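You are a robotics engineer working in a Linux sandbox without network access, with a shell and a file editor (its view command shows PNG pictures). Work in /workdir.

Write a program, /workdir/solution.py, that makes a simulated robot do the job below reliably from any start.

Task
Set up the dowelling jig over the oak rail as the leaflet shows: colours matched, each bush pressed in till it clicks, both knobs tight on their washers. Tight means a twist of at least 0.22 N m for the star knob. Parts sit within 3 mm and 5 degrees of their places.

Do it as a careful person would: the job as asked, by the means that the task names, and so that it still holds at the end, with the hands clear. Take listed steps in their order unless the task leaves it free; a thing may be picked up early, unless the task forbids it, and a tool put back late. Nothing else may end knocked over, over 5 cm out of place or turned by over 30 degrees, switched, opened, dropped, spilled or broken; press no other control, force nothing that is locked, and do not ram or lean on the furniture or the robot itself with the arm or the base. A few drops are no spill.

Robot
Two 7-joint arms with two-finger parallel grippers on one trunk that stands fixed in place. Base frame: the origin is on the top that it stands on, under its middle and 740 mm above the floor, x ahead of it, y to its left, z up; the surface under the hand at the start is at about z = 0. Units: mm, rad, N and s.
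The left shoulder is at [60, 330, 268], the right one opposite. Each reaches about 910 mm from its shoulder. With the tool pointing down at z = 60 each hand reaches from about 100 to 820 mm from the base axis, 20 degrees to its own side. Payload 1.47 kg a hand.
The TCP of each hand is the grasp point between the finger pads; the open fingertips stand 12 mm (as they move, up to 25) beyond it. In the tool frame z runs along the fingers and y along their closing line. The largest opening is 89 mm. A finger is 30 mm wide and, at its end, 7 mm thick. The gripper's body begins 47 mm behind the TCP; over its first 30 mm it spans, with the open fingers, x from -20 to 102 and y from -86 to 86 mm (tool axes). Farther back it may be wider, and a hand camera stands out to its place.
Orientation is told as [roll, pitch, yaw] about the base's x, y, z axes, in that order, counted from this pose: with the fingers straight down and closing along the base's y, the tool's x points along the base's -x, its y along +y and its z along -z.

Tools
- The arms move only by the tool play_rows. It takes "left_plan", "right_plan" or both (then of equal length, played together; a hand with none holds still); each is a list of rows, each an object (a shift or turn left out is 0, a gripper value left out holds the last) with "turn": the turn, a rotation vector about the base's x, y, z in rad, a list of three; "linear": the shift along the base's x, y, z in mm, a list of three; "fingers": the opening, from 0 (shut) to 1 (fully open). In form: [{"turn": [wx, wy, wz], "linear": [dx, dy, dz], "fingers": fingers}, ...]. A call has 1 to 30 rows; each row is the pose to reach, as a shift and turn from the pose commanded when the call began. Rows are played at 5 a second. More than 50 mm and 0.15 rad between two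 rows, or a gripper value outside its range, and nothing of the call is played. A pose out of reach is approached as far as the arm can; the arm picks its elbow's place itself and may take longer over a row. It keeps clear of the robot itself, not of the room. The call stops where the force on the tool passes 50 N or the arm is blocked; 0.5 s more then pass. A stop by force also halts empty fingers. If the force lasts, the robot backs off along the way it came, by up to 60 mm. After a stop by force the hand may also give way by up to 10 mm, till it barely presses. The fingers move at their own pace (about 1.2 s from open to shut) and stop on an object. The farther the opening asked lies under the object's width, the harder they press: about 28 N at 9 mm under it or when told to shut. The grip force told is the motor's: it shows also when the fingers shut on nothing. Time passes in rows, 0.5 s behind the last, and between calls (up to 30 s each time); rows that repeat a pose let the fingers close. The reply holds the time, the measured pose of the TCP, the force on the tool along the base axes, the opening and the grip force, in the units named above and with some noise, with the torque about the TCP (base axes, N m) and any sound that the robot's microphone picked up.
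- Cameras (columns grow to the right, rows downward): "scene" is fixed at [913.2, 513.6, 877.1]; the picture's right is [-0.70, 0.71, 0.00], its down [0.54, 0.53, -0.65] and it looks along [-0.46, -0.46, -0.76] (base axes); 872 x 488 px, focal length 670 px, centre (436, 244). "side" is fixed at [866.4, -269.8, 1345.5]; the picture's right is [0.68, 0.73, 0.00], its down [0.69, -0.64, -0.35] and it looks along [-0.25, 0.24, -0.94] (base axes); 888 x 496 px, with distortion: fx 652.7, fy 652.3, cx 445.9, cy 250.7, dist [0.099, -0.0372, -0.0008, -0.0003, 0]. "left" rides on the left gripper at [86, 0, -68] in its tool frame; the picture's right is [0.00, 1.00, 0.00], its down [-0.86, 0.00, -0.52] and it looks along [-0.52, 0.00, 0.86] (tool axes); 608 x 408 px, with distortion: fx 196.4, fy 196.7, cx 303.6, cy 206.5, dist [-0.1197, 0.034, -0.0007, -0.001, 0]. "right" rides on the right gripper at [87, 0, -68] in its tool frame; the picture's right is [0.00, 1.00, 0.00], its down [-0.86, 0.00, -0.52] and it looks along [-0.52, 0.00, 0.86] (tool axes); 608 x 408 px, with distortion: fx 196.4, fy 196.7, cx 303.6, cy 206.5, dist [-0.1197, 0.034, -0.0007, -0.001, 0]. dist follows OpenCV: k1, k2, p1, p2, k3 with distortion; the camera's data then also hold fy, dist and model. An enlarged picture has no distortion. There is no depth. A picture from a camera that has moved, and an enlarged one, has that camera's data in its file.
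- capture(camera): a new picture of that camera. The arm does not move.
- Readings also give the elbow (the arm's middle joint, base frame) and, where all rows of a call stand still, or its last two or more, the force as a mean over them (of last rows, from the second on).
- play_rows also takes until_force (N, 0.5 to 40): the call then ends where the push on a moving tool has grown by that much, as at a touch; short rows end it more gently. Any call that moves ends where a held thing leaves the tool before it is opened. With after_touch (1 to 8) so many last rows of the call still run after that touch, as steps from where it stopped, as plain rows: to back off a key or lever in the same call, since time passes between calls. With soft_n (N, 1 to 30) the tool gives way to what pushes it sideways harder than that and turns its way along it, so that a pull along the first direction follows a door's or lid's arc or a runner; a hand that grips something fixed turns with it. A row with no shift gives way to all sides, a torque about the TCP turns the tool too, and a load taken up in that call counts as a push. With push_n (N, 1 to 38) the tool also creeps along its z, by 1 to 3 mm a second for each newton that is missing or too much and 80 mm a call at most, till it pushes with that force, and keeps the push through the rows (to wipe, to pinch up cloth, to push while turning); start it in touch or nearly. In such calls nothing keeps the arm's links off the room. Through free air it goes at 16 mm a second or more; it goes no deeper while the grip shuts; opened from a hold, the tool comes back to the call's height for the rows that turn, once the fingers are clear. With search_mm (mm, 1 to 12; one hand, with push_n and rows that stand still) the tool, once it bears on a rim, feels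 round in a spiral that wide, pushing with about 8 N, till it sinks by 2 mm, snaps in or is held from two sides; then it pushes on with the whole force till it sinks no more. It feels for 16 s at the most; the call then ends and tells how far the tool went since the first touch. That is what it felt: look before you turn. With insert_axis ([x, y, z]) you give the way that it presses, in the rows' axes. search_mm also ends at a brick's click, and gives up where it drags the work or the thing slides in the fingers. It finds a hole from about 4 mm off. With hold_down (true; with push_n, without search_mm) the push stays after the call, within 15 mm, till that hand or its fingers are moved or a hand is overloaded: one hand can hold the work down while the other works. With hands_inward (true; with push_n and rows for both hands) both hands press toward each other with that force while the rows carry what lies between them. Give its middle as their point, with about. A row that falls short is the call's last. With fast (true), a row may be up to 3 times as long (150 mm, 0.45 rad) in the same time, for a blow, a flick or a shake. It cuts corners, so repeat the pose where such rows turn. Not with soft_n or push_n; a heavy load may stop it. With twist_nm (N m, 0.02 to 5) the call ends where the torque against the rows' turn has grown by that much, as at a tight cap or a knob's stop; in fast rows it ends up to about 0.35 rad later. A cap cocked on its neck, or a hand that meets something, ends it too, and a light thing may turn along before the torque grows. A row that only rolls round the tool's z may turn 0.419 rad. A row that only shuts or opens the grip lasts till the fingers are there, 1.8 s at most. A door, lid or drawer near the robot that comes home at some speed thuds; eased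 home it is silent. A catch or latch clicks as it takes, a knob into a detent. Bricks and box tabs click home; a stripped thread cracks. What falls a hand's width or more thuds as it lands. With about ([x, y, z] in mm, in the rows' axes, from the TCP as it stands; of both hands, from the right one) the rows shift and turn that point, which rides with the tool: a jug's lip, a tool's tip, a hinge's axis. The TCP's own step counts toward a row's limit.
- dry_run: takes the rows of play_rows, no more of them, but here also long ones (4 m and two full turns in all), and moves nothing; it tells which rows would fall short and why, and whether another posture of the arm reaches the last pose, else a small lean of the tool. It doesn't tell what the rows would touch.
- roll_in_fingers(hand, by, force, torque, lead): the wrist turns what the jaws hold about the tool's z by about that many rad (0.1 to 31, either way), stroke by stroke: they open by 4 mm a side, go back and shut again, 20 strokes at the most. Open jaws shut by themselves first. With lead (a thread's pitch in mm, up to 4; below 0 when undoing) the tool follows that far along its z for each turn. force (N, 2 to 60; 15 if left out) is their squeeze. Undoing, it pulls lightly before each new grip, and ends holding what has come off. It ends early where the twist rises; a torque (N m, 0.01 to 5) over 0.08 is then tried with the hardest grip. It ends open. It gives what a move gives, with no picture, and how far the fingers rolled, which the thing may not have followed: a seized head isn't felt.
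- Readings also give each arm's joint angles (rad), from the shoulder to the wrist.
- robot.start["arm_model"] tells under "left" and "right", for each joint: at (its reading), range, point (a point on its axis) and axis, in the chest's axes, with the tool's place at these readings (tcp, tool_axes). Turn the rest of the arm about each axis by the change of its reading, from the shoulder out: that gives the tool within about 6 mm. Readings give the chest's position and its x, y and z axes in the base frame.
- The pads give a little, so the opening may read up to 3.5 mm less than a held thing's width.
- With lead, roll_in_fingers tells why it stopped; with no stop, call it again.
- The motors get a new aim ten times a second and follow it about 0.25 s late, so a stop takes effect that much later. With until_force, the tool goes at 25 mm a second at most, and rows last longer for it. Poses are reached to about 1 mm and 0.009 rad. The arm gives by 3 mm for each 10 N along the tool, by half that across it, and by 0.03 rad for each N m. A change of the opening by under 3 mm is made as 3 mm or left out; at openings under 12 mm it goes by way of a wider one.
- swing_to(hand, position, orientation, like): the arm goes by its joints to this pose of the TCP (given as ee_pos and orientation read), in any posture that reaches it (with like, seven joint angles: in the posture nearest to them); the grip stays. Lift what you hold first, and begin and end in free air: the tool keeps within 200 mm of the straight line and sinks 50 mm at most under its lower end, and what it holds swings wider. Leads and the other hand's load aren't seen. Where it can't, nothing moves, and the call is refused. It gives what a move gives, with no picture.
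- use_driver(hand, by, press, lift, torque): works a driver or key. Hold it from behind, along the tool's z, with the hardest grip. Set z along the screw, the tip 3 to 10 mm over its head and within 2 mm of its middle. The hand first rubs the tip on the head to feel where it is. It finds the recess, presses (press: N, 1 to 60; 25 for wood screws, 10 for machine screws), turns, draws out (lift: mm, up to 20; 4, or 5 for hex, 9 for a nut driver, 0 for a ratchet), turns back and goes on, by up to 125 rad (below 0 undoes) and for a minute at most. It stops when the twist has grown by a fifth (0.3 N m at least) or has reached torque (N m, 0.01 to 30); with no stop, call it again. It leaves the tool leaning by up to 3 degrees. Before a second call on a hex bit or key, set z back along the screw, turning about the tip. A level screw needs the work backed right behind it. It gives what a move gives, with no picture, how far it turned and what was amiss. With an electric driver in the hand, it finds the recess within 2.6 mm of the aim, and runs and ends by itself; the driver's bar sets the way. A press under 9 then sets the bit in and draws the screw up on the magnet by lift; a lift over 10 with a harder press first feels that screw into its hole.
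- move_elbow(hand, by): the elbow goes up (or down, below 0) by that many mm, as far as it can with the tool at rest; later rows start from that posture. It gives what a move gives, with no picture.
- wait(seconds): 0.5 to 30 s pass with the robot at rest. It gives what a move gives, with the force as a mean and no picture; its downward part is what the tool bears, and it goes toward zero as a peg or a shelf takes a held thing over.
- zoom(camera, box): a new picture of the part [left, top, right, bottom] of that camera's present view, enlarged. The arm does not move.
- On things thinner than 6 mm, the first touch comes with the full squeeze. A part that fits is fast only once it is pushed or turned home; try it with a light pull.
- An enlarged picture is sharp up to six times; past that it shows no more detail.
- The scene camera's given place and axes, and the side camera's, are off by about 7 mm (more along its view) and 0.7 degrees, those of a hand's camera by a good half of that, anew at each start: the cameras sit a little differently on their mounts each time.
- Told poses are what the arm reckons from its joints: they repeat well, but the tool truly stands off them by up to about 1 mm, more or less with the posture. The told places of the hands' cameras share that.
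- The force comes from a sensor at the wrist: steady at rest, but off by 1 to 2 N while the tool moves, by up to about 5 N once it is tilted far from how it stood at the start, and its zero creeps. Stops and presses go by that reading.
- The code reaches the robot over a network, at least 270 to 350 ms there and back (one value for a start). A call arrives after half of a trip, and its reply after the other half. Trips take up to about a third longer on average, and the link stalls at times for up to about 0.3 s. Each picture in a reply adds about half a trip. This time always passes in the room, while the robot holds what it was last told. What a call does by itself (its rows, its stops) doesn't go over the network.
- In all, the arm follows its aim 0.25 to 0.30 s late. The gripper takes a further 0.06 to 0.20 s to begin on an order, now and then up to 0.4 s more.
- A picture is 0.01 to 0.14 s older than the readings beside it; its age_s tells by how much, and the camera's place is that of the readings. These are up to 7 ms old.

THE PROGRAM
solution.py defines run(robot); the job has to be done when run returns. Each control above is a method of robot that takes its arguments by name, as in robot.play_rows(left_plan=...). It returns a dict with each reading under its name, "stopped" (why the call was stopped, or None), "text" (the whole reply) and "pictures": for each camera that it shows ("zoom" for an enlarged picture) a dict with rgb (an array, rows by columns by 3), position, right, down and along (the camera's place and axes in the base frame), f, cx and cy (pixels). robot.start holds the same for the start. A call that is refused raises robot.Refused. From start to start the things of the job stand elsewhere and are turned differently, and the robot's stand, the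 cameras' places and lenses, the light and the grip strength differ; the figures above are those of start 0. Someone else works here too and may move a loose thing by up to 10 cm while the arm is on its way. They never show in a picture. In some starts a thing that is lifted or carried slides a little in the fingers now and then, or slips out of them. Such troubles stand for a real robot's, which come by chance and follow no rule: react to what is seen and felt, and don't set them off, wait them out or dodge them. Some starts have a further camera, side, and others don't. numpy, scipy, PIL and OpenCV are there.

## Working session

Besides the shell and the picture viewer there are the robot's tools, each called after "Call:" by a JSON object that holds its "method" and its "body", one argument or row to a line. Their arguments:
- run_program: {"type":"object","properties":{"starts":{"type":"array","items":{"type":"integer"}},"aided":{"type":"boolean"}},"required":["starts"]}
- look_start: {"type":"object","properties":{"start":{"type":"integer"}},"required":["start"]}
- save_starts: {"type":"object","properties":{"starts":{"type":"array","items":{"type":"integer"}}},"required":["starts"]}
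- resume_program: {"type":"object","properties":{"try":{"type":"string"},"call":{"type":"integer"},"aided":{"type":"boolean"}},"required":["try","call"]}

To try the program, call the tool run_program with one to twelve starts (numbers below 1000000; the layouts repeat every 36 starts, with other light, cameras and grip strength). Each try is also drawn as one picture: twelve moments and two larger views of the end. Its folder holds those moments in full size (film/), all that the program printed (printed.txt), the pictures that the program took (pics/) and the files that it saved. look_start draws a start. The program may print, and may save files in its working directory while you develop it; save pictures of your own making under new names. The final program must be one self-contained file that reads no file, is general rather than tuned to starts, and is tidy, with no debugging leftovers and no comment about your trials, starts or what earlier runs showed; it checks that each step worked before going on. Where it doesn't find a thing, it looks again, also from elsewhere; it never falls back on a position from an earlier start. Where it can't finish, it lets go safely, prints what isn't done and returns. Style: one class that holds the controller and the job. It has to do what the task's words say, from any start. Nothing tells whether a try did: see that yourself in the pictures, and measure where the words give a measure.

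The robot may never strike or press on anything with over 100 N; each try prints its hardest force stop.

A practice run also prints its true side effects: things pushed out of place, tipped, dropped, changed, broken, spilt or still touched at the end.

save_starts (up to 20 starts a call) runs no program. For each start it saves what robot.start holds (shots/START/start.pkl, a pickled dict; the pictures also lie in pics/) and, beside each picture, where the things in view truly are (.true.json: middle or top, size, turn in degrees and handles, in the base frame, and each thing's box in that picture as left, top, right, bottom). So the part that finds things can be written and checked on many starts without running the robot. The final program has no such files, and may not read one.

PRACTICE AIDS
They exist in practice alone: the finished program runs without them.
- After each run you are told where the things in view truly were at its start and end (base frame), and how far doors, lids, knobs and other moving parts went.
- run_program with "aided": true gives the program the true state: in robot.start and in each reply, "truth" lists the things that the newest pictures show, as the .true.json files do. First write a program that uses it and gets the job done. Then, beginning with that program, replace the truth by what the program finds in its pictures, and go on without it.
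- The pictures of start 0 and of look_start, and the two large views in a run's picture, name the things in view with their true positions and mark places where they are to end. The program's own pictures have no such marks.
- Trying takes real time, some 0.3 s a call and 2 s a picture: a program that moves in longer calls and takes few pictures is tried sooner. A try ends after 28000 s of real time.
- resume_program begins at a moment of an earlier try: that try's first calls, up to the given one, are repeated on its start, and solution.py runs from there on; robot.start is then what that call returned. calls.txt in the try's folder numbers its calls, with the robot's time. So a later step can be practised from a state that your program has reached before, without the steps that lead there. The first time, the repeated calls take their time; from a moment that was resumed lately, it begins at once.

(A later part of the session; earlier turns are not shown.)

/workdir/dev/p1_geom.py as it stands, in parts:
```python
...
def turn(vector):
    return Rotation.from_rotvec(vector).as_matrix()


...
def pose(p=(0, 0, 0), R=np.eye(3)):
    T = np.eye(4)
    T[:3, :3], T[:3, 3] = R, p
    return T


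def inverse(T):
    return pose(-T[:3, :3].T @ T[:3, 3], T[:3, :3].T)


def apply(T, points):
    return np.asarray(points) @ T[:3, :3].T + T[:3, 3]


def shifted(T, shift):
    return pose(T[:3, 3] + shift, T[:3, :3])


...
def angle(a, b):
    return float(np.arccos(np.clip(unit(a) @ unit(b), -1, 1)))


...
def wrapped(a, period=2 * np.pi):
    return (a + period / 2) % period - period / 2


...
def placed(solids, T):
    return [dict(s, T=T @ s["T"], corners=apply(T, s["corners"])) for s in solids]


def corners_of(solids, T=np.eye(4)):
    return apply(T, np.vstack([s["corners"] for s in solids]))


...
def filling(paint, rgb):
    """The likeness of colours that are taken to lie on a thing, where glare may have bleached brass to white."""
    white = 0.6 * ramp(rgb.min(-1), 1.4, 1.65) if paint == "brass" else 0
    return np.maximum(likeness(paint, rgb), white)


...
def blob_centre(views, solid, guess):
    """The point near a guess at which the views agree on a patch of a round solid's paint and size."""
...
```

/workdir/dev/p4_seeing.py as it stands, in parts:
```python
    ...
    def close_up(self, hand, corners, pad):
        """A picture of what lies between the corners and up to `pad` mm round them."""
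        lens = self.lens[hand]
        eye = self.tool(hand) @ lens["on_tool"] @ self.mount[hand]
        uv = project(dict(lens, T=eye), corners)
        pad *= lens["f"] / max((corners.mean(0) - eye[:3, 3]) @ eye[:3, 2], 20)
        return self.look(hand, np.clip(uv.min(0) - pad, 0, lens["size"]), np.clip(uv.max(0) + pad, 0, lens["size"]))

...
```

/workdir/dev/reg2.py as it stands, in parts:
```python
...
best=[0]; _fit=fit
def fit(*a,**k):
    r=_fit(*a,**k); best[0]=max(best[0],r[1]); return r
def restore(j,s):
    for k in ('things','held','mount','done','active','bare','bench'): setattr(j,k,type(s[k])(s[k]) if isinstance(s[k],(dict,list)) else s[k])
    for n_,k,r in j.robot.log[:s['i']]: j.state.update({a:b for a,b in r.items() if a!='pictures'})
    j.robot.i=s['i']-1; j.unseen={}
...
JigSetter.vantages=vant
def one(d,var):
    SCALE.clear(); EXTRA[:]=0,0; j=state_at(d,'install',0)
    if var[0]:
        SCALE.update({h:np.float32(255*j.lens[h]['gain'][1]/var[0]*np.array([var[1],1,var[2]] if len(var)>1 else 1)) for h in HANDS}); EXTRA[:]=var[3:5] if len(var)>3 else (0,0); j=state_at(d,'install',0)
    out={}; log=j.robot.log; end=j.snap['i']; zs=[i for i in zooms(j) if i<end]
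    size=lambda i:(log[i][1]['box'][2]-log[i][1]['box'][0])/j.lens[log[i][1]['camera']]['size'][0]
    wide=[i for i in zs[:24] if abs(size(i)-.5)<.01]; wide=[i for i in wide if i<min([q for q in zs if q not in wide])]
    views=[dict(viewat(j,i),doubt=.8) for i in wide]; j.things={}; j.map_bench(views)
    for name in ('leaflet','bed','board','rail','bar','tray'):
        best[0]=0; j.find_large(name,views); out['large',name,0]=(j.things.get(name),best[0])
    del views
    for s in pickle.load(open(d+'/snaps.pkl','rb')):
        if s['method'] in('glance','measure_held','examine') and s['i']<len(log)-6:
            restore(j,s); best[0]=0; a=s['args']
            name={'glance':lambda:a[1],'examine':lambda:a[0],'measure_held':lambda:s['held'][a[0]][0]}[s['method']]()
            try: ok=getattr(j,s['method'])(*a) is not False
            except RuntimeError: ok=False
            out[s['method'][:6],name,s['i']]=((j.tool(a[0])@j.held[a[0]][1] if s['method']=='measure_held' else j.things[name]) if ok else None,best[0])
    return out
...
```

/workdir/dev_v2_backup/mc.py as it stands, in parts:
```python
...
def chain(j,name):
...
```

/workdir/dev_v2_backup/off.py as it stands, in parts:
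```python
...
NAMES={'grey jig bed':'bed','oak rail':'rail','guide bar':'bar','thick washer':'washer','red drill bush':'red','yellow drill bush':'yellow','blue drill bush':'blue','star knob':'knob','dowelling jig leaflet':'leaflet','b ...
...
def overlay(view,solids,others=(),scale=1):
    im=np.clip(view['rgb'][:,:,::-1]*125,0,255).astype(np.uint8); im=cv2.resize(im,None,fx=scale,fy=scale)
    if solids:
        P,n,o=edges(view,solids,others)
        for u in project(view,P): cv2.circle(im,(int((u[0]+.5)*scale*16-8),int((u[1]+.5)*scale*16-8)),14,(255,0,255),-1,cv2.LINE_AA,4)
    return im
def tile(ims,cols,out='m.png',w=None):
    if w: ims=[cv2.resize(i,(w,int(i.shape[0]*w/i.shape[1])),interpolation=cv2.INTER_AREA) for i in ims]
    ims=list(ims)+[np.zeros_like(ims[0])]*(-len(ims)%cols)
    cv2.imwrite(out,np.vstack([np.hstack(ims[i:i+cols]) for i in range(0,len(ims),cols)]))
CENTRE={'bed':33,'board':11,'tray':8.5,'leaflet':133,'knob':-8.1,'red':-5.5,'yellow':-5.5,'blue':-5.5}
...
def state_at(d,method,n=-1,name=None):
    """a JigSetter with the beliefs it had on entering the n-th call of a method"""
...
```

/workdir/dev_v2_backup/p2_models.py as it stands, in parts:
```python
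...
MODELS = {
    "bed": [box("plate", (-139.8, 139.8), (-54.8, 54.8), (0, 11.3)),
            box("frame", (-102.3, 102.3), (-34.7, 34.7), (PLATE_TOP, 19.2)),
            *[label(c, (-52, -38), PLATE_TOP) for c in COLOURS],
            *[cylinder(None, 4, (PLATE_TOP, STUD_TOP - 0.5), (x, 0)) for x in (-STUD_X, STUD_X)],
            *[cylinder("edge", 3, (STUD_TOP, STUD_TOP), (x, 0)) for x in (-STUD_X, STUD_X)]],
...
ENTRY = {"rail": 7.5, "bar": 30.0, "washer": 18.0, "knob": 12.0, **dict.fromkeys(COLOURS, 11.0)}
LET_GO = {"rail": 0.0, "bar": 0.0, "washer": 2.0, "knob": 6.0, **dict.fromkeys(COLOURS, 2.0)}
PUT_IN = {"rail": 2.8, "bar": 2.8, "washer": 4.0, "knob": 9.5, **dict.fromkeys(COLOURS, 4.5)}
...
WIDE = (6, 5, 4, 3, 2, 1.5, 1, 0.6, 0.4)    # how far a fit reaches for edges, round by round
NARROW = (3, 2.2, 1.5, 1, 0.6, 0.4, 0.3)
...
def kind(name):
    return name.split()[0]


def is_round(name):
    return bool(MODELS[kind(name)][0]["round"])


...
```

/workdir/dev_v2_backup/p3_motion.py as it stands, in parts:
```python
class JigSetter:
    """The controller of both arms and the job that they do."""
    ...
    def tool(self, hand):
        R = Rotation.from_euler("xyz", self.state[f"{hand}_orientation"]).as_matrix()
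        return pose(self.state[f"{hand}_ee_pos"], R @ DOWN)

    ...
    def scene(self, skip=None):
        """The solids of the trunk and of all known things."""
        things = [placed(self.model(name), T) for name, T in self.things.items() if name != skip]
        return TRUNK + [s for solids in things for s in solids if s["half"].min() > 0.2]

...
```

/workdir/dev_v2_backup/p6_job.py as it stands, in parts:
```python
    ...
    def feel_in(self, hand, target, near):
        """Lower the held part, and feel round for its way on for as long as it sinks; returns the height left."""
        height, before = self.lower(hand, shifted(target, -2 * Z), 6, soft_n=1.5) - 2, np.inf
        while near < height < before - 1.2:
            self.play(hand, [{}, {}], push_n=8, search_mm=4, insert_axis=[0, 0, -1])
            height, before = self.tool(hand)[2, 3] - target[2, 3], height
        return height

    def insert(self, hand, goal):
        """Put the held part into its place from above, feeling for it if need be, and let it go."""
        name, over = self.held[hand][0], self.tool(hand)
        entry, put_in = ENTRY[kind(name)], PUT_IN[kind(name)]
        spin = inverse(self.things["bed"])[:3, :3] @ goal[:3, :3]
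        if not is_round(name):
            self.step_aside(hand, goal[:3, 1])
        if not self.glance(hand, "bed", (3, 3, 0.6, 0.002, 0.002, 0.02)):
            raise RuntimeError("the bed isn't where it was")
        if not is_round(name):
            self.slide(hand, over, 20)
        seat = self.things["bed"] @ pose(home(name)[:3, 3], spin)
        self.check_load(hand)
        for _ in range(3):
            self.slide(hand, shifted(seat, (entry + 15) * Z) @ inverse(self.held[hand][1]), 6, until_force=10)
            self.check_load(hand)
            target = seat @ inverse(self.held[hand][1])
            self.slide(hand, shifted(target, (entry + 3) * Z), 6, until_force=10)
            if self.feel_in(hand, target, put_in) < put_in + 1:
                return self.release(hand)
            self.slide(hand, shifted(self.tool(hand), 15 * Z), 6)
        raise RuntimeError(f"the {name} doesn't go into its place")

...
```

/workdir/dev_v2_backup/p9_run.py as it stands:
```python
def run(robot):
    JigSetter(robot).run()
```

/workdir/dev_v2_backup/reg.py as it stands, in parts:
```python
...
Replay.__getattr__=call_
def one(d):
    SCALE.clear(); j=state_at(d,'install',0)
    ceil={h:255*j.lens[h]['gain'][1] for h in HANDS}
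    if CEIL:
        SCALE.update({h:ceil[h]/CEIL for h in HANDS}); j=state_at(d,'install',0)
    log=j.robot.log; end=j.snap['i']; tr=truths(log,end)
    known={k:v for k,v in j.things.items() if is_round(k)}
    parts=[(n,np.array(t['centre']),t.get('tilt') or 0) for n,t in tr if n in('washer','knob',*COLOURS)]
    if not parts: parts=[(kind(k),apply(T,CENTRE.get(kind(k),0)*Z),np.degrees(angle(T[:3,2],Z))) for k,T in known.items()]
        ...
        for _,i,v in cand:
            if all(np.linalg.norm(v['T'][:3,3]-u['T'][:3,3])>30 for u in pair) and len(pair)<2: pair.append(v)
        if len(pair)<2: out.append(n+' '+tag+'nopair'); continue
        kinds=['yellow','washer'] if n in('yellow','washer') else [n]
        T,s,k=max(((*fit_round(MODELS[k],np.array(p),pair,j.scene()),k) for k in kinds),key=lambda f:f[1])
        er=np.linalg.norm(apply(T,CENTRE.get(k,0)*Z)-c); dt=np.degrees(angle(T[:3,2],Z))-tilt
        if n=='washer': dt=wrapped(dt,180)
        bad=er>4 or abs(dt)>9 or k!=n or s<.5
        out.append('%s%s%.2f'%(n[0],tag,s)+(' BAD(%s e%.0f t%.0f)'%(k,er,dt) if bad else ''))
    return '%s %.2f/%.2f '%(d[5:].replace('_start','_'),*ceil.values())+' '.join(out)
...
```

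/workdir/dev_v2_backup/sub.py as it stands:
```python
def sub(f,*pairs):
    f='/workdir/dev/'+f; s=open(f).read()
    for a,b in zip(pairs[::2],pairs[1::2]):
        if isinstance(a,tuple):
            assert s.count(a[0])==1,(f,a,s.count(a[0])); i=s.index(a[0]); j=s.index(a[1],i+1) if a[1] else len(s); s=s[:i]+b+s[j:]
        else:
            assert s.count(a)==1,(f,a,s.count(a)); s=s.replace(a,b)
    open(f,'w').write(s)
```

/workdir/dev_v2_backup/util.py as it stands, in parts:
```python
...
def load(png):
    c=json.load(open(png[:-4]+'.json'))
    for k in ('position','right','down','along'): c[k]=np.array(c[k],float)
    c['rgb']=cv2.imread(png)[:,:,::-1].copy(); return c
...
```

```bash
cd /workdir && cat > dev/reg3.py <<'E'
"""in-hand measurement of round parts against truth: python3 dev/reg3.py out.pkl run..."""
import sys; ARGS=sys.argv[1:]; sys.argv=['x','0']
exec(open('/workdir/dev/reg2.py').read().split('def one(d,var)')[0])
def variant(across,cost):
    def measure_held(self, hand):
        (name, expected), tool, scene = self.held[hand], self.tool(hand), self.scene()
        model, axes, expected = self.model(name), tool[:3, :3], shifted(expected, -expected[1, 3] * Y)
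        view = self.close_up(hand, corners_of(model, tool @ expected), 12)
        views = [dict(view, own=view["fingers"])]
        upright = axes @ turn(np.arctan2(-axes[2,0],-axes[2,2])*Y)
        spread = (4, 0.25, 4, 0.012, 0.15, 0.03)
        fits = [fit(model, tool @ expected, views, scene, (across,*spread[1:]), NARROW[skip:], upright) for skip in (3, 0)]
        if max(score for _, score in fits) < 0.7:
            starts = [tool @ pose(shift) @ pose(expected[:3, 3], turn(lean * Y) @ expected[:3, :3])
                      for shift in (-7 * X, 7 * X, 6 * Z) for lean in (-0.4, 0, 0.4)]
            fits += [fit(model, start, views, scene, spread, WIDE, axes) for start in starts]
        T, score = max(fits, key=lambda f: f[1] + 0.02 * (f is fits[0]) - cost*np.linalg.norm((f[0]-tool@expected)[:2,3]))
        if score > 0.35:
            self.held[hand] = name, inverse(tool) @ T
        best[0]=score
        return score > 0.35
    return measure_held
V={'now':JigSetter.measure_held,**{k:variant(*k) for k in eval(os.environ.get('V','()'))}}
rows=[]
for d in ARGS[1:]:
    j=state_at(d,'install',0); log=j.robot.log; chain={}; last=None
    for s in pickle.load(open(d+'/snaps.pkl','rb')):
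        if s['method']=='pick': chain={}
        if s['method']=='measure_held' and s['i']<len(log) and is_round(s['held'][s['args'][0]][0]):
            hand=s['args'][0]; name=s['held'][hand][0]; tr=[t for t in log[s['i']][2].get('truth') or [] if NAMES.get(t['name'])==kind(name)]
            res={}
            for k,f in V.items():
                restore(j,s)
                if k in chain: j.held[hand]=chain[k]
                f(j,hand); chain[k]=j.held[hand]; T=j.tool(hand)@chain[k][1]; c=apply(T,CENTRE.get(kind(name),0)*Z)
                t=min(tr,key=lambda t:np.linalg.norm(t['centre']-c),default=None)
                if t is not None and np.linalg.norm(t['centre']-c)<25:
                    dt=np.degrees(angle(T[:3,2],Z))-(t.get('tilt') or 0)
                    res[k]=(*(c-t['centre']),wrapped(dt,180),best[0])
            if len(res)==len(V): rows.append((d[5:].replace('_start','_'),s['i'],kind(name),res))
pickle.dump(rows,open(ARGS[0],'wb'))
E
cat > /tmp/f.py <<'E'
import pickle,numpy as np
np.set_printoptions(precision=1,suppress=True,linewidth=170)
rows=pickle.load(open('/tmp/r0.pkl','rb'))+pickle.load(open('/tmp/r1.pkl','rb')); print(len(rows))
for k in rows[0][3]:
    s=''
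    for g in(('red','yellow','blue'),('washer',),('knob',)):
        A=np.array([r[3][k] for r in rows if r[2] in g]); h=np.linalg.norm(A[:,:2],axis=1)
        s+=' | %s h%s z%s t%s'%(g[0][0],np.percentile(h,[50,90,98,100]),np.percentile(A[:,2],[0,50,100]),np.percentile(abs(A[:,3]),[50,98]))
    print(k,s)
for r in rows:
    h=[np.linalg.norm(v[:2]) for v in r[3].values()]
    if max(h)>4: print(r[:3],np.array(h))
E
python3 - <<'E'
import pickle,glob
ok=[d for d in open('/tmp/R').read().split()+['runs/031_start43','runs/031_start53'] if any(r.get('truth') for n,k,r in pickle.load(open(d+'/log.pkl','rb'))[:3])]
open('/tmp/A0','w').write(' '.join(ok[::2])); open('/tmp/A1','w').write(' '.join(ok[1::2])); print(len(ok))
E
export V='[(1,0.02),(0.5,0.03),(0.3,0.04)]'; (python3 dev/reg3.py /tmp/r0.pkl $(cat /tmp/A0) & python3 dev/reg3.py /tmp/r1.pkl $(cat /tmp/A1); wait); python3 /tmp/f.py
```

```text
32
630
now  | r h[1.2 2.5 3.3 6.4] z[-7.6 -1.6  2.8] t[ 1.1 10.6] | w h[1.2 2.7 4.5 6.4] z[-8.7 -0.2  2.8] t[0.6 5.3] | k h[ 1.   2.   3.2 14.1] z[-7.1 -1.5  1.4] t[1.7 6.2]
(1, 0.02)  | r h[0.9 2.1 3.1 6.7] z[-7.6 -1.1  2.9] t[1.1 8.1] | w h[0.8 1.7 2.3 3.2] z[-8.8 -0.5  1.1] t[0.7 3.5] | k h[0.8 1.8 2.4 3.2] z[-2.7 -1.3  1.4] t[1.7 8.8]
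(0.5, 0.03)  | r h[0.9 2.  3.  7.2] z[-7.6 -0.7  3.4] t[1.2 9.1] | w h[0.8 1.6 2.2 2.7] z[-9.4 -0.5  1.4] t[0.7 3.4] | k h[0.7 1.7 2.4 3.3] z[-2.4 -1.1  2.1] t[1.6 9.3]
(0.3, 0.04)  | r h[0.9 2.1 3.1 7.3] z[-7.6 -0.6  4.6] t[1.3 8.8] | w h[0.8 1.6 2.1 2.6] z[-9.5 -0.5  1.5] t[0.7 3.4] | k h[0.8 1.6 2.4 3.4] z[-2.4 -0.9  2.1] t[1.5 8.8]
('021_54', 161, 'yellow') [6.  3.4 0.3 0.3]
('022_60', 200, 'yellow') [2.  4.1 2.7 2.7]
('035_126', 389, 'knob') [11.5  1.1  1.   1. ]
('035_126', 392, 'knob') [13.8  1.5  0.6  0.4]
('035_126', 394, 'knob') [14.1  1.6  0.2  0.2]
('021_45', 180, 'red') [3.4 4.5 4.9 0.4]
('021_45', 182, 'red') [2.9 4.2 4.6 0.3]
('021_45', 216, 'yellow') [5.5 0.9 0.8 1. ]
('022_50', 223, 'blue') [2.7 6.7 7.  7.1]
('022_50', 225, 'blue') [2.8 6.7 7.2 7.3]
('022_58', 269, 'washer') [4.5 3.2 2.7 2.6]
('022_58', 271, 'washer') [4.9 2.8 2.2 2. ]
('022_58', 288, 'washer') [4.1 2.3 2.2 2.2]
('022_89', 195, 'red') [6.4 1.1 1.2 1.2]
('022_89', 297, 'washer') [6.4 0.2 0.2 0.2]
('022_89', 302, 'washer') [4.9 0.8 0.9 1. ]
```

```bash
cd /workdir && cat > /tmp/g.py <<'E'
import sys; sys.argv=['x','0']
exec(open('/workdir/dev/reg2.py').read().split('def one(d,var)')[0])
np.set_printoptions(precision=1)
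for d in (open('/tmp/A0').read()+' '+open('/tmp/A1').read()).split():
    j=state_at(d,'install',0); log=j.robot.log; prev=None
    for s in pickle.load(open(d+'/snaps.pkl','rb')):
        if s['method']=='pick': prev=None
        if s['method']=='measure_held' and s['i']<len(log):
            restore(j,s); hand=s['args'][0]; name,G=s['held'][hand]; tool=j.tool(hand); c=apply(tool@G,CENTRE.get(kind(name),0)*Z)
            t=min([t for t in log[s['i']][2].get('truth') or [] if NAMES.get(t['name'])==kind(name)],key=lambda t:np.linalg.norm(t['centre']-c),default=None)
            if t is None or np.linalg.norm(t['centre']-c)>25: continue
            p=apply(inverse(tool),np.array(t['centre'])-(0,0,1.2)); g=-tool[2,:3]
            ref,g0=prev or (apply(inverse(tool),c),g)
            if np.linalg.norm(p-ref)>3.3: print(d[5:].replace('_start','_'),s['i'],name,'later' if prev else 'first',p-ref,'gravity',g0[[0,2]],g[[0,2]])
            prev=p,g
E
python3 /tmp/g.py
```

```text
021_54 81 rail later [1.8 0.4 3.6] gravity [0.3 1. ] [0.3 1. ]
021_54 99 bar first [ 2.2 -0.7  3.9] gravity [0.3 1. ] [0.3 1. ]
021_54 163 yellow later [-3.8 -0.   0.9] gravity [0.5 0.9] [-0.8  0.6]
022_55 367 knob 2 first [-2.8  0.1  1.9] gravity [-0.8  0.6] [-0.8  0.6]
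035_116 278 washer 1 first [ 4.4 -0.7 -7.4] gravity [0.1 1. ] [0.1 1. ]
035_126 442 knob 2 first [-3.1 -1.8 -0. ] gravity [-0.1  0.9] [-0.1  0.9]
021_43 154 red first [1.8 0.8 4.3] gravity [0.5 0.9] [0.5 0.9]
021_45 80 rail later [2.  0.7 6.1] gravity [0.3 1. ] [0.3 1. ]
021_45 103 bar later [-0.5 -0.2  5.9] gravity [0. 1.] [-0.  1.]
022_58 179 yellow later [-3.2 -0.1 -0.8] gravity [0.5 0.8] [-0.8  0.6]
022_58 234 blue later [-0.5 -0.6  3.9] gravity [-0.  1.] [-0.  1.]
022_89 169 bar first [-13.7   0.2   0.1] gravity [0. 1.] [0. 1.]
022_89 174 bar later [-0.1  0.9  5.7] gravity [0. 1.] [0. 1.]
031_70 159 bar first [-0.2 -0.1 -3.3] gravity [0.1 1. ] [0.1 1. ]
035_115 217 blue first [-3.8  0.5  2. ] gravity [-0.3  0.9] [-0.3  0.9]
035_138 106 bar later [-1.3 -1.   6.8] gravity [0. 1.] [-0.  1.]
035_138 168 red later [3.3 0.3 2.6] gravity [0. 1.] [0.1 1. ]
035_138 431 knob 2 first [-2.2  1.1  2.9] gravity [0.2 1. ] [0.2 1. ]
031_53 125 rail first [-1.6  0.1  3.1] gravity [0. 1.] [0. 1.]
```

```bash
cd /workdir && python3 - <<'E'
s=open('dev/reg3.py').read()
s=s.replace('def variant(across,cost):','def variant(across,cost,along=4,vcost=0,both=0):')
s=s.replace('''(across,*spread[1:]), NARROW[skip:], upright) for skip in (3, 0)]''','''(across,.25,a,*spread[3:]), NARROW[skip:], upright) for skip,a in ((3,along), (0,4))+((0,along),)*both]''')
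s=s.replace('''cost*np.linalg.norm((f[0]-tool@expected)[:2,3]))''','''np.linalg.norm((f[0]-tool@expected)[:3,3]*(cost,cost,vcost)))''')
open('dev/reg3.py','w').write(s)
E
export V='[(0.5,0.03),(0.5,0.03,0.5,0.015),(0.5,0.03,0.5,0.03),(0.5,0.03,1,0.02,1),(0.7,0.02,0.7,0.02)]'; (python3 dev/reg3.py /tmp/r0.pkl $(cat /tmp/A0) & python3 dev/reg3.py /tmp/r1.pkl $(cat /tmp/A1); wait); python3 /tmp/f.py
```

```text
630
now  | r h[1.2 2.5 3.3 6.4] z[-7.6 -1.6  2.8] t[ 1.1 10.6] | w h[1.2 2.7 4.5 6.4] z[-8.7 -0.2  2.8] t[0.6 5.3] | k h[ 1.   2.   3.2 14.1] z[-7.1 -1.5  1.4] t[1.7 6.2]
(0.5, 0.03)  | r h[0.9 2.  3.  7.2] z[-7.6 -0.7  3.4] t[1.2 9.1] | w h[0.8 1.6 2.2 2.7] z[-9.4 -0.5  1.4] t[0.7 3.4] | k h[0.7 1.7 2.4 3.3] z[-2.4 -1.1  2.1] t[1.6 9.3]
(0.5, 0.03, 0.5, 0.015)  | r h[0.8 1.9 2.8 4.4] z[-5.3 -0.6  2.3] t[1.2 9.1] | w h[0.8 1.5 2.3 2.9] z[-9.7 -0.6  1.5] t[0.7 3.4] | k h[0.7 1.7 2.6 3.3] z[-2.1 -1.   2.1] t[1.5 8.7]
(0.5, 0.03, 0.5, 0.03)  | r h[0.8 1.8 2.6 3.1] z[-4.1 -0.5  2.3] t[1.3 9. ] | w h[0.8 1.5 2.2 2.5] z[-2.5 -0.6  1.2] t[0.7 3. ] | k h[0.7 1.6 2.4 3.3] z[-2.1 -1.   2.1] t[1.5 7.1]
(0.5, 0.03, 1, 0.02, 1)  | r h[0.8 1.7 2.5 2.9] z[-3.7 -0.6  2.3] t[1.2 9. ] | w h[0.7 1.6 2.1 2.6] z[-2.5 -0.5  1.2] t[0.7 2.9] | k h[0.7 1.7 2.3 2.9] z[-2.3 -1.   1.5] t[1.5 7.1]
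(0.7, 0.02, 0.7, 0.02)  | r h[0.8 1.7 2.5 3.4] z[-3.8 -0.6  2.1] t[1.1 9.1] | w h[0.8 1.5 2.2 5.1] z[-3.5 -0.6  1.1] t[0.7 3.5] | k h[0.7 1.7 2.2 3.2] z[-2.2 -1.1  1.9] t[1.6 7.4]
('021_54', 161, 'yellow') [6.  0.3 3.4 0.3 0.3 3.4]
('022_60', 200, 'yellow') [2.  2.7 4.4 2.  2.  2.2]
('035_126', 389, 'knob') [11.5  1.   1.   1.   1.   1. ]
('035_126', 392, 'knob') [13.8  0.6  0.6  0.6  0.6  0.9]
('035_126', 394, 'knob') [14.1  0.2  0.2  0.2  0.2  0.7]
('021_45', 180, 'red') [3.4 4.9 0.6 0.6 0.4 0.5]
('021_45', 182, 'red') [2.9 4.6 0.7 0.7 0.4 0.5]
('021_45', 216, 'yellow') [5.5 0.8 0.5 0.5 0.4 0.4]
('022_50', 223, 'blue') [2.7 7.  0.9 0.6 0.4 0.6]
('022_50', 225, 'blue') [2.8 7.2 0.7 0.5 0.4 0.4]
('022_58', 269, 'washer') [4.5 2.7 2.5 2.5 2.6 2.6]
('022_58', 271, 'washer') [4.9 2.2 2.  2.  2.1 2.1]
('022_58', 288, 'washer') [4.1 2.2 2.2 2.2 2.2 2.2]
('022_89', 195, 'red') [6.4 1.2 1.1 1.1 1.2 1.1]
('022_89', 297, 'washer') [6.4 0.2 0.2 0.2 0.2 0.3]
('022_89', 302, 'washer') [4.9 0.9 0.1 0.1 0.5 0.1]
('028_28', 358, 'washer') [2.5 0.4 0.7 0.8 0.5 5.1]
```

```bash
cd /workdir && python3 - <<'E'
import sys; sys.path.insert(0,'dev')
from sub import sub
s=open('dev/p4_seeing.py').read()
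i=s.index('    def measure_held(self, hand):')
s=s[:i]+'''    def measure_held(self, hand):
        """Find how the part really sits between the fingers; tells whether it is seen there.

        One picture tells poorly how far off a small part is. So it counts as unmoved, or else as slid straight
        down, unless it looks clearly otherwise.
        """
        (name, in_hand), tool, scene = self.held[hand], self.tool(hand), self.scene()
        model, axes, expected = self.model(name), tool[:3, :3], tool @ shifted(in_hand, -in_hand[1, 3] * Y)
        view = self.close_up(hand, corners_of(model, expected), 12)
        views, plumb = [dict(view, own=view["fingers"])], axes @ turn(np.arctan2(-axes[2, 0], -axes[2, 2]) * Y)
        aside, twist, leans, price = (0.5, 0.03, (-0.4, 0, 0.4), 0.01) if is_round(name) else (4, 0.008, (0,), 0)
        fits = [fit(model, expected, views, scene, (aside, 0.25, down, 0.012, 0.15, twist), NARROW[skip:], plumb)
                for skip, down in ((3, 1), (0, 1), (0, 4))]
        if max(score for _, score in fits) < 0.7:
            starts = [pose(expected[:3, 3] + axes @ shift, turn(lean * axes[:, 1]) @ expected[:3, :3])
                      for shift in (-7 * X, 7 * X, 6 * Z) for lean in leans]
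            fits += [fit(model, start, views, scene, (4, 0.25, 4, 0.012, 0.15, twist), WIDE, axes) for start in starts]
        T, score = max(fits, key=lambda f: f[1] + 0.02 * (f is fits[0])
                       - price * np.linalg.norm((f[0] - expected)[:3, 3] * (3, 3, 2)))
        if score > 0.35:
            self.held[hand] = name, inverse(tool) @ T
        return score > 0.35
'''
open('dev/p4_seeing.py','w').write(s)
sub('p6_job.py','''        entry, put_in = ENTRY[kind(name)], PUT_IN[kind(name)]
''','''        entry, put_in, let_go = (heights[kind(name)] for heights in (ENTRY, PUT_IN, LET_GO))
''','''            if self.feel_in(hand, target, put_in) < put_in + 1:
''','''            if let_go - 4.5 < self.feel_in(hand, target, put_in) < put_in + 1:
''')
s=open('dev/reg3.py').read()
s=s.replace(" and is_round(s['held'][s['args'][0]][0]):",":").replace("V={'now':JigSetter.measure_held,","_o=open('/workdir/dev_v2_backup/p4_seeing.py').read(); exec('class O:\\n'+_o[_o.index('    def measure_held'):])\nV={'old':O.measure_held,'now':JigSetter.measure_held,")
open('dev/reg3.py','w').write(s)
s=open('/tmp/f.py').read().replace("('knob',)):","('knob',),('rail',),('bar',)):").replace("s+=' | ","s+='\\n | "); open('/tmp/f.py','w').write(s)
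E
(python3 dev/reg3.py /tmp/r0.pkl $(cat /tmp/A0) & python3 dev/reg3.py /tmp/r1.pkl $(cat /tmp/A1); wait); python3 /tmp/f.py
```

```text
826
old 
 | r h[1.2 2.5 3.3 6.4] z[-7.6 -1.6  2.8] t[ 1.1 10.6]
 | w h[1.2 2.7 4.5 6.4] z[-8.7 -0.2  2.8] t[0.6 5.3]
 | k h[ 1.   2.   3.2 14.1] z[-7.1 -1.5  1.4] t[1.7 6.2]
 | r h[1.  1.6 2.3 3. ] z[-4.4 -1.3  0.3] t[ 2.4 11.9]
 | b h[0.9 1.6 2.1 2.6] z[-1.6 -0.6  2.4] t[ 0.6 10.6]
now 
 | r h[0.8 1.7 2.5 2.9] z[-3.7 -0.6  2.3] t[1.2 9. ]
 | w h[0.7 1.6 2.1 2.6] z[-2.5 -0.5  1.2] t[0.7 2.9]
 | k h[0.7 1.7 2.3 2.9] z[-2.3 -1.   1.5] t[1.5 7.1]
 | r h[1.  1.6 2.3 3. ] z[-4.6 -1.4 -0.1] t[ 2.3 11.9]
 | b h[0.9 1.5 1.9 2.4] z[-1.9 -0.6  1.1] t[ 0.6 10.6]
('021_54', 161, 'yellow') [6.  0.3]
('035_126', 389, 'knob') [11.5  1. ]
('035_126', 392, 'knob') [13.8  0.6]
('035_126', 394, 'knob') [14.1  0.2]
('021_45', 216, 'yellow') [5.5 0.4]
('022_58', 269, 'washer') [4.5 2.6]
('022_58', 271, 'washer') [4.9 2.1]
('022_58', 288, 'washer') [4.1 2.2]
('022_89', 195, 'red') [6.4 1.2]
('022_89', 297, 'washer') [6.4 0.2]
('022_89', 302, 'washer') [4.9 0.5]
```

```bash
cd /workdir && R=$(cat /tmp/R); export ALL=1; (timeout 560 python3 dev/reg.py 0 $R > /tmp/n0.txt &  timeout 560 python3 dev/reg.py 1.4 $R > /tmp/n145.txt; wait); paste -d'|' <(cut -d' ' -f1,3- /tmp/n0.txt | sed 's/0\.//g') <(cut -d' ' -f3- /tmp/n145.txt | sed 's/0\.//g')
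```

```text
021_40 w90 w94 r95 y89 b87 k83 k85|w90 w94 r95 y89 b87 k83 k85
021_43 w76 w94 r85 y89 b54 BAD(blue e5 t48) k74 k84|w73 w94 r85 y81 BAD(washer e4 t21) b00 BAD(blue e4 t170) k74 k84
021_44 w91 w96 r95 y82 b80 k89 k86|w92 w96 r94 y82 b80 k89 k86
021_45 w90 w97 r94 y76 b92 k86 k86|w87 w97 r94 y76 b91 k86 k86
021_46 w81 w90 r91 y68 b83 k85 k88|w81 w89 r91 y71 b40 BAD(blue e4 t161) k85 k88
021_53 w90 w84 r92 y82 BAD(washer e8 t2) b87 k83 k86|w84 w84 r91 y81 BAD(washer e7 t178) b87 k83 k86
021_54 w93 w94 r93 y82 b92 k80 k90|w87 w95 r93 y82 b43 BAD(blue e3 t174) k80 k90
021_57 w93 w95 r93 y83 b79 k79 k90|w92 w95 r92 y83 b79 k80 k90
022_37 w92 w74 BAD(washer e7 t59) r78 y92 b83 k87 k84|w91 w96 r78 y90 b82 k87 k83
022_38 w88 w91 r95 y89 b93 k90 k90|w91 w91 r95 y89 b93 k90 k90
022_47 w89 w86 r89 y91 b87 k91 k86|w89 w86 r88 y91 b87 k91 k86
022_50 w90 w89 r76 y88 b87 k88 k83|w93 w92 r76 y88 b87 k88 k83
022_55 w82 w93 r94 y96 b87 k87 k87|w83 w92 r94 y96 b86 k87 k86
022_58 w94 w98 r91 y76 b75 k83 BAD(knob e4 t1) k86 BAD(knob e4 t1)|w84 w97 r91 y78 b76 k83 BAD(knob e4 t1) k86 BAD(knob e4 t1)
022_60 w89 w92 r84 y83 b89 k90 k85|w85 w92 r83 y83 b88 k90 k85
022_89 w89 w70 BAD(washer e7 t4) r96 y74 b91 k82 k84|w90 w83 r96 y73 b90 k82 k84
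028_27 w93 w92 r95 y93 b85 k83 k86|w91 w2nd 92 r95 y87 b84 k84 k86
028_28 w92 w94 r93 y91 b89 k81 k83|w88 w94 r93 y88 b89 k81 k83
028_30 w79 w90 r59 BAD(red e3 t-15) y93 b87 k86 k79|w85 w90 r59 BAD(red e3 t-15) y93 b86 k86 k79
028_48 w94 w94 r95 y86 b87 k84 k92|w94 w95 r95 y82 b87 k84 k92
031_34 w96 w91 r96 y94 b88 k85 k86|w96 w91 r96 y91 b84 k85 k86
031_70 w84 w89 r94 y92 b88 k87 k89|w86 w89 r94 y92 b86 k87 k89
035_109 w94 w96 r82 y94 b81 k79 k81|w93 w97 r82 y92 b73 k79 k81
035_115 w86 w94 r88 y90 b53 BAD(blue e3 t49) k82 k85|w85 w87 r88 y90 b00 BAD(blue e5 t171) k82 k84
035_116 w88 w96 r95 y82 b80 k89 k88|w78 BAD(washer e5 t-83) w96 r95 y80 b80 k89 k88
035_117 w92 w96 r91 y77 b94 k84 k85|w90 w96 r90 y77 b93 k84 k85
035_120 w93 w94 r95 y89 b86 k86 k92|w94 w95 r95 y83 b86 k86 k92
035_122 w93 w93 r74 y87 b85 k86 k79|w86 w91 r74 y87 b85 k86 k79
035_126 w88 w88 r91 y80 b90 k82 k88|w84 w88 r91 y79 b88 k82 k88
035_138 w93 w86 r82 y94 b89 k90 k85 BAD(knob e14 t178)|w94 w88 r82 y93 b89 k91 k85 BAD(knob e14 t178)
```

```bash
cd /workdir && python3 - <<'E'
s=open('dev/reg.py').read()
s=s.replace("        out.append('%s%s%.2f'","        if bad: BAD.append(np.hstack([cv2.resize(np.vstack([overlay(v,placed(MODELS[k],T)),cv2.cvtColor((filling(MODELS[n][0]['paint'],v['rgb'])*255).astype(np.uint8),cv2.COLOR_GRAY2BGR)]),(260,346),interpolation=cv2.INTER_AREA) for v in pair])); CASES.append((d,n,c,tilt,p,pair,j.scene()))\n        out.append('%s%s%.2f'")
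s=s.replace("def one(d):","BAD=[]; CASES=[]\ndef one(d):")
s+="if BAD and os.environ.get('OUT'): tile(BAD,3,os.environ['OUT']+'.png'); pickle.dump(CASES,open('/tmp/'+os.environ['OUT']+'.pkl','wb'))\n"
open('dev/reg.py','w').write(s)
E
export ALL=1; (OUT=m0 python3 dev/reg.py 0 runs/021_start{43,53} runs/022_start{37,89} runs/028_start30 runs/035_start138 >/dev/null & OUT=m1 python3 dev/reg.py 1.4 runs/021_start{43,46,54} runs/035_start{115,116} >/dev/null; wait)
```

```text
(no output)
```

View /workdir/m0.png

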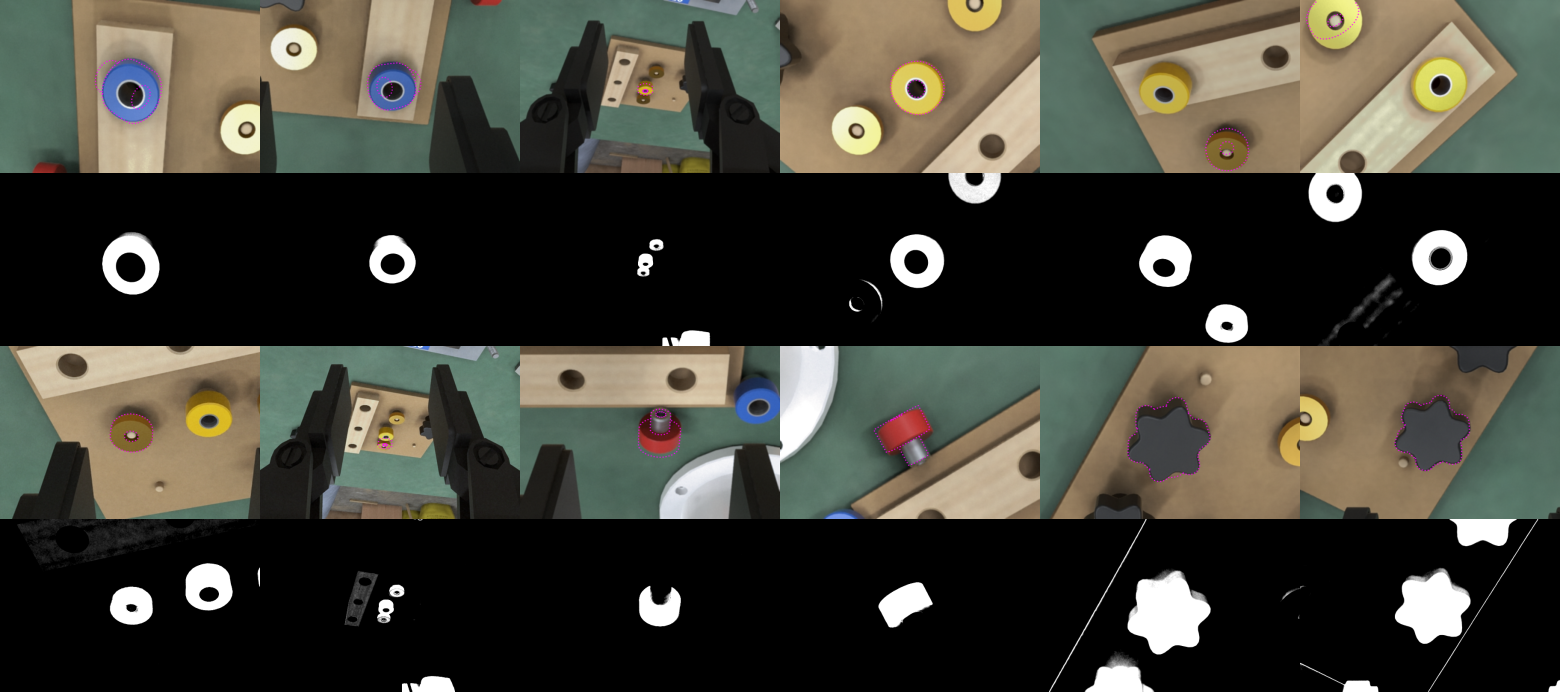

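View /workdir/m1.png

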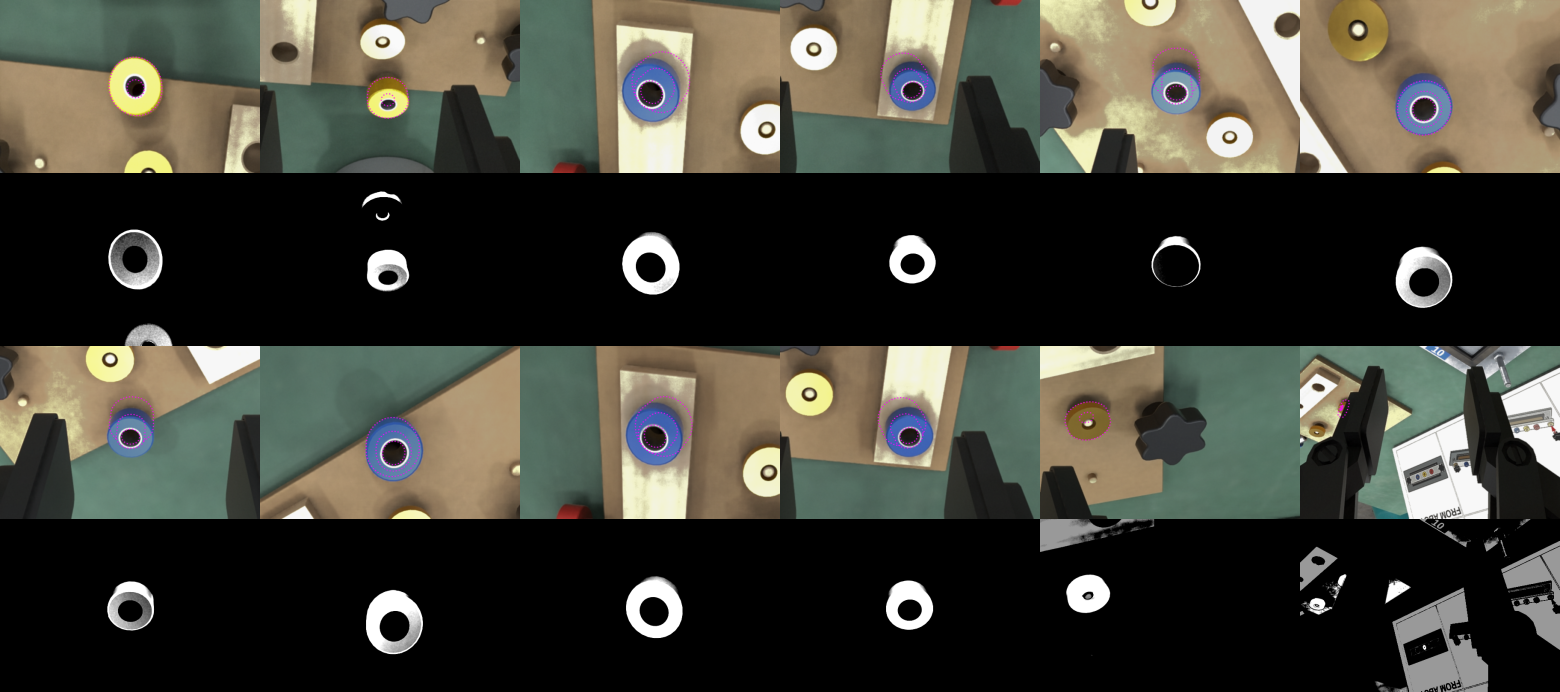

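```bash
cd /workdir && grep -h survey runs/021_start43/out.txt runs/035_start115/out.txt runs/035_start138/out.txt | grep -o "blue([^)]*)\|knob [12]([^)]*)" | tr '\n' ' '; cat > /tmp/h.py <<'E'
exec(open('/workdir/dev/off.py').read())
np.set_printoptions(precision=1)
for f in('m0','m1'):
  for d,n,c,tilt,p,pair,scene in pickle.load(open(f'/tmp/{f}.pkl','rb')):
    if max(np.linalg.norm(v['T'][:3,3]-c) for v in pair)>420 or n=='washer': continue
    m=MODELS[n]; b=blob_centre(pair,m[0],np.array(p)); o=c-(CENTRE.get(n,0)*Z if tilt<20 else 0)
    T,s=fit(m,pose(o),pair,scene,(6,6,6,.4,.4,.4),(2.5,1.6,1,.7,.5,.4))
    print(d[5:],n,'origin',o,tilt,'guess',np.array(p),'blob',b-o,'from truth',T[:3,3]-o,'t%.0f s%.2f'%(np.degrees(angle(T[:3,2],Z)),s))
    turns = [turn(yaw * Z) @ turn(tilt * Y) for tilt in (0, np.pi) for yaw in (0, np.pi / 6)]+[turn(k * np.pi / 4 * Z) @ turn(1.4 * Y) for k in range(8)]
    print('    ',' '.join('t%.0f z%.0f %.2f|'%(np.degrees(angle(T[:3,2],Z)),T[2,3]-o[2],s) for T,s in (fit(m, pose(b, R), pair, scene, (6,6,6,.4,.4,.4), (4, 3, 2, 1.2)) for R in turns)))
E
python3 /tmp/h.py
```

```text
knob 1(179,-78,30 t5) knob 2(225,-2,30 t3) blue(292,57,27 t48) knob 1(177,-79,31 t0) knob 2(225,-3,30 t1) blue(441,34,13 t90) knob 1(177,-80,30 t1) knob 2(225,-3,30 t2) blue(292,55,28 t49) knob 1(309,-175,31 t1) blue(172,-324,17 t2) knob 2(313,-234,30 t178) knob 2(280,-185,31 t7) 021_start43 blue origin [292.   56.   28.5] 0 guess [292.  56.  28.] blob [  3.    1.5 -12. ] from truth [ 0.7  1.  -1.7] t2 s0.94
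     t0 z-12 0.00| t0 z-12 0.00| t176 z-15 0.51| t176 z-15 0.51| t88 z-2 0.32| t66 z0 0.34| t60 z-6 0.43| t70 z-8 0.44| t74 z-10 0.46| t70 z-6 0.42| t54 z-1 0.49| t82 z-3 0.22|
028_start30 red origin [ 150. -268.   14.] 98 guess [ 148. -264.   16.] blob [-8.   1.  -0.5] from truth [-1.5  0.3  1. ] t17 s0.48
     t8 z-3 0.48| t8 z-3 0.49| t168 z-1 0.30| t168 z-1 0.30| t89 z-4 0.59| t78 z-4 0.40| t56 z-1 0.40| t83 z-5 0.48| t83 z-4 0.71| t81 z-4 0.36| t51 z-2 0.42| t82 z-4 0.44|
035_start138 knob origin [ 312.  -234.    32.1] 0 guess [ 312. -236.   28.] blob [ 1.5 -0.5 -2.1] from truth [ 0.6  0.1 -2. ] t1 s0.85
     t1 z-2 0.86| t1 z-2 0.86| t177 z-2 0.85| t177 z-2 0.85| t61 z0 0.47| t55 z-0 0.44| t75 z-0 0.42| t73 z-2 0.35| t83 z-2 0.29| t57 z0 0.44| t72 z1 0.40| t77 z-5 0.30|
021_start43 yellow origin [140.    5.   26.5] 0 guess [140.   8.  16.] blob [ 4.5  3.  -2.5] from truth [-0.8  1.2 -1.3] t2 s0.81
     t1 z-1 0.81| t1 z-1 0.81| t164 z-3 0.50| t164 z-3 0.50| t57 z-1 0.50| t67 z-2 0.40| t56 z-2 0.49| t74 z0 0.25| t72 z2 0.33| t71 z1 0.27| t61 z-3 0.35| t55 z-2 0.48|
021_start43 blue origin [292.   56.   28.5] 0 guess [292.  56.  28.] blob [  3.    1.5 -13.5] from truth [ 0.7  1.  -1.7] t2 s0.94
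     t0 z-14 0.00| t0 z-14 0.00| t177 z-15 0.52| t177 z-15 0.52| t78 z-14 0.00| t59 z-10 0.43| t63 z-7 0.43| t67 z-10 0.41| t74 z-10 0.47| t75 z-7 0.44| t56 z-3 0.38| t72 z-13 0.44|
021_start46 blue origin [ 312.  -169.    26.5] 0 guess [ 316. -168.   16.] blob [ -2.   -0.5 -23.5] from truth [-0.7  0.2 -1.7] t1 s0.67
     t0 z-24 0.00| t0 z-24 0.00| t164 z-14 0.35| t164 z-14 0.35| t71 z-13 0.18| t76 z-22 0.13| t75 z-24 0.08| t74 z-23 0.21| t78 z-23 0.24| t71 z-24 0.24| t75 z-25 0.19| t76 z-23 0.33|
021_start54 blue origin [259.  -32.   26.5] 0 guess [260. -32.   4.] blob [  2.5   3.  -23.5] from truth [ 0.1  0.7 -2. ] t1 s0.86
     t6 z-15 0.37| t6 z-15 0.37| t173 z-15 0.42| t173 z-15 0.42| t78 z-22 0.25| t72 z-21 0.33| t75 z-24 0.44| t67 z-18 0.21| t59 z-19 0.29| t72 z-22 0.31| t66 z-20 0.30| t57 z-25 0.34|
035_start115 blue origin [292.   56.   28.5] 0 guess [296.  52.  16.] blob [  2.5   0.5 -16.5] from truth [-0.1 -0.6 -1.5] t1 s0.93
     t0 z-16 0.00| t0 z-16 0.00| t178 z-15 0.47| t178 z-15 0.47| t79 z-17 0.00| t70 z-18 0.26| t79 z-17 0.15| t81 z-13 0.41| t74 z-17 0.22| t75 z-8 0.41| t80 z-16 0.10| t74 z-17 0.33|
```

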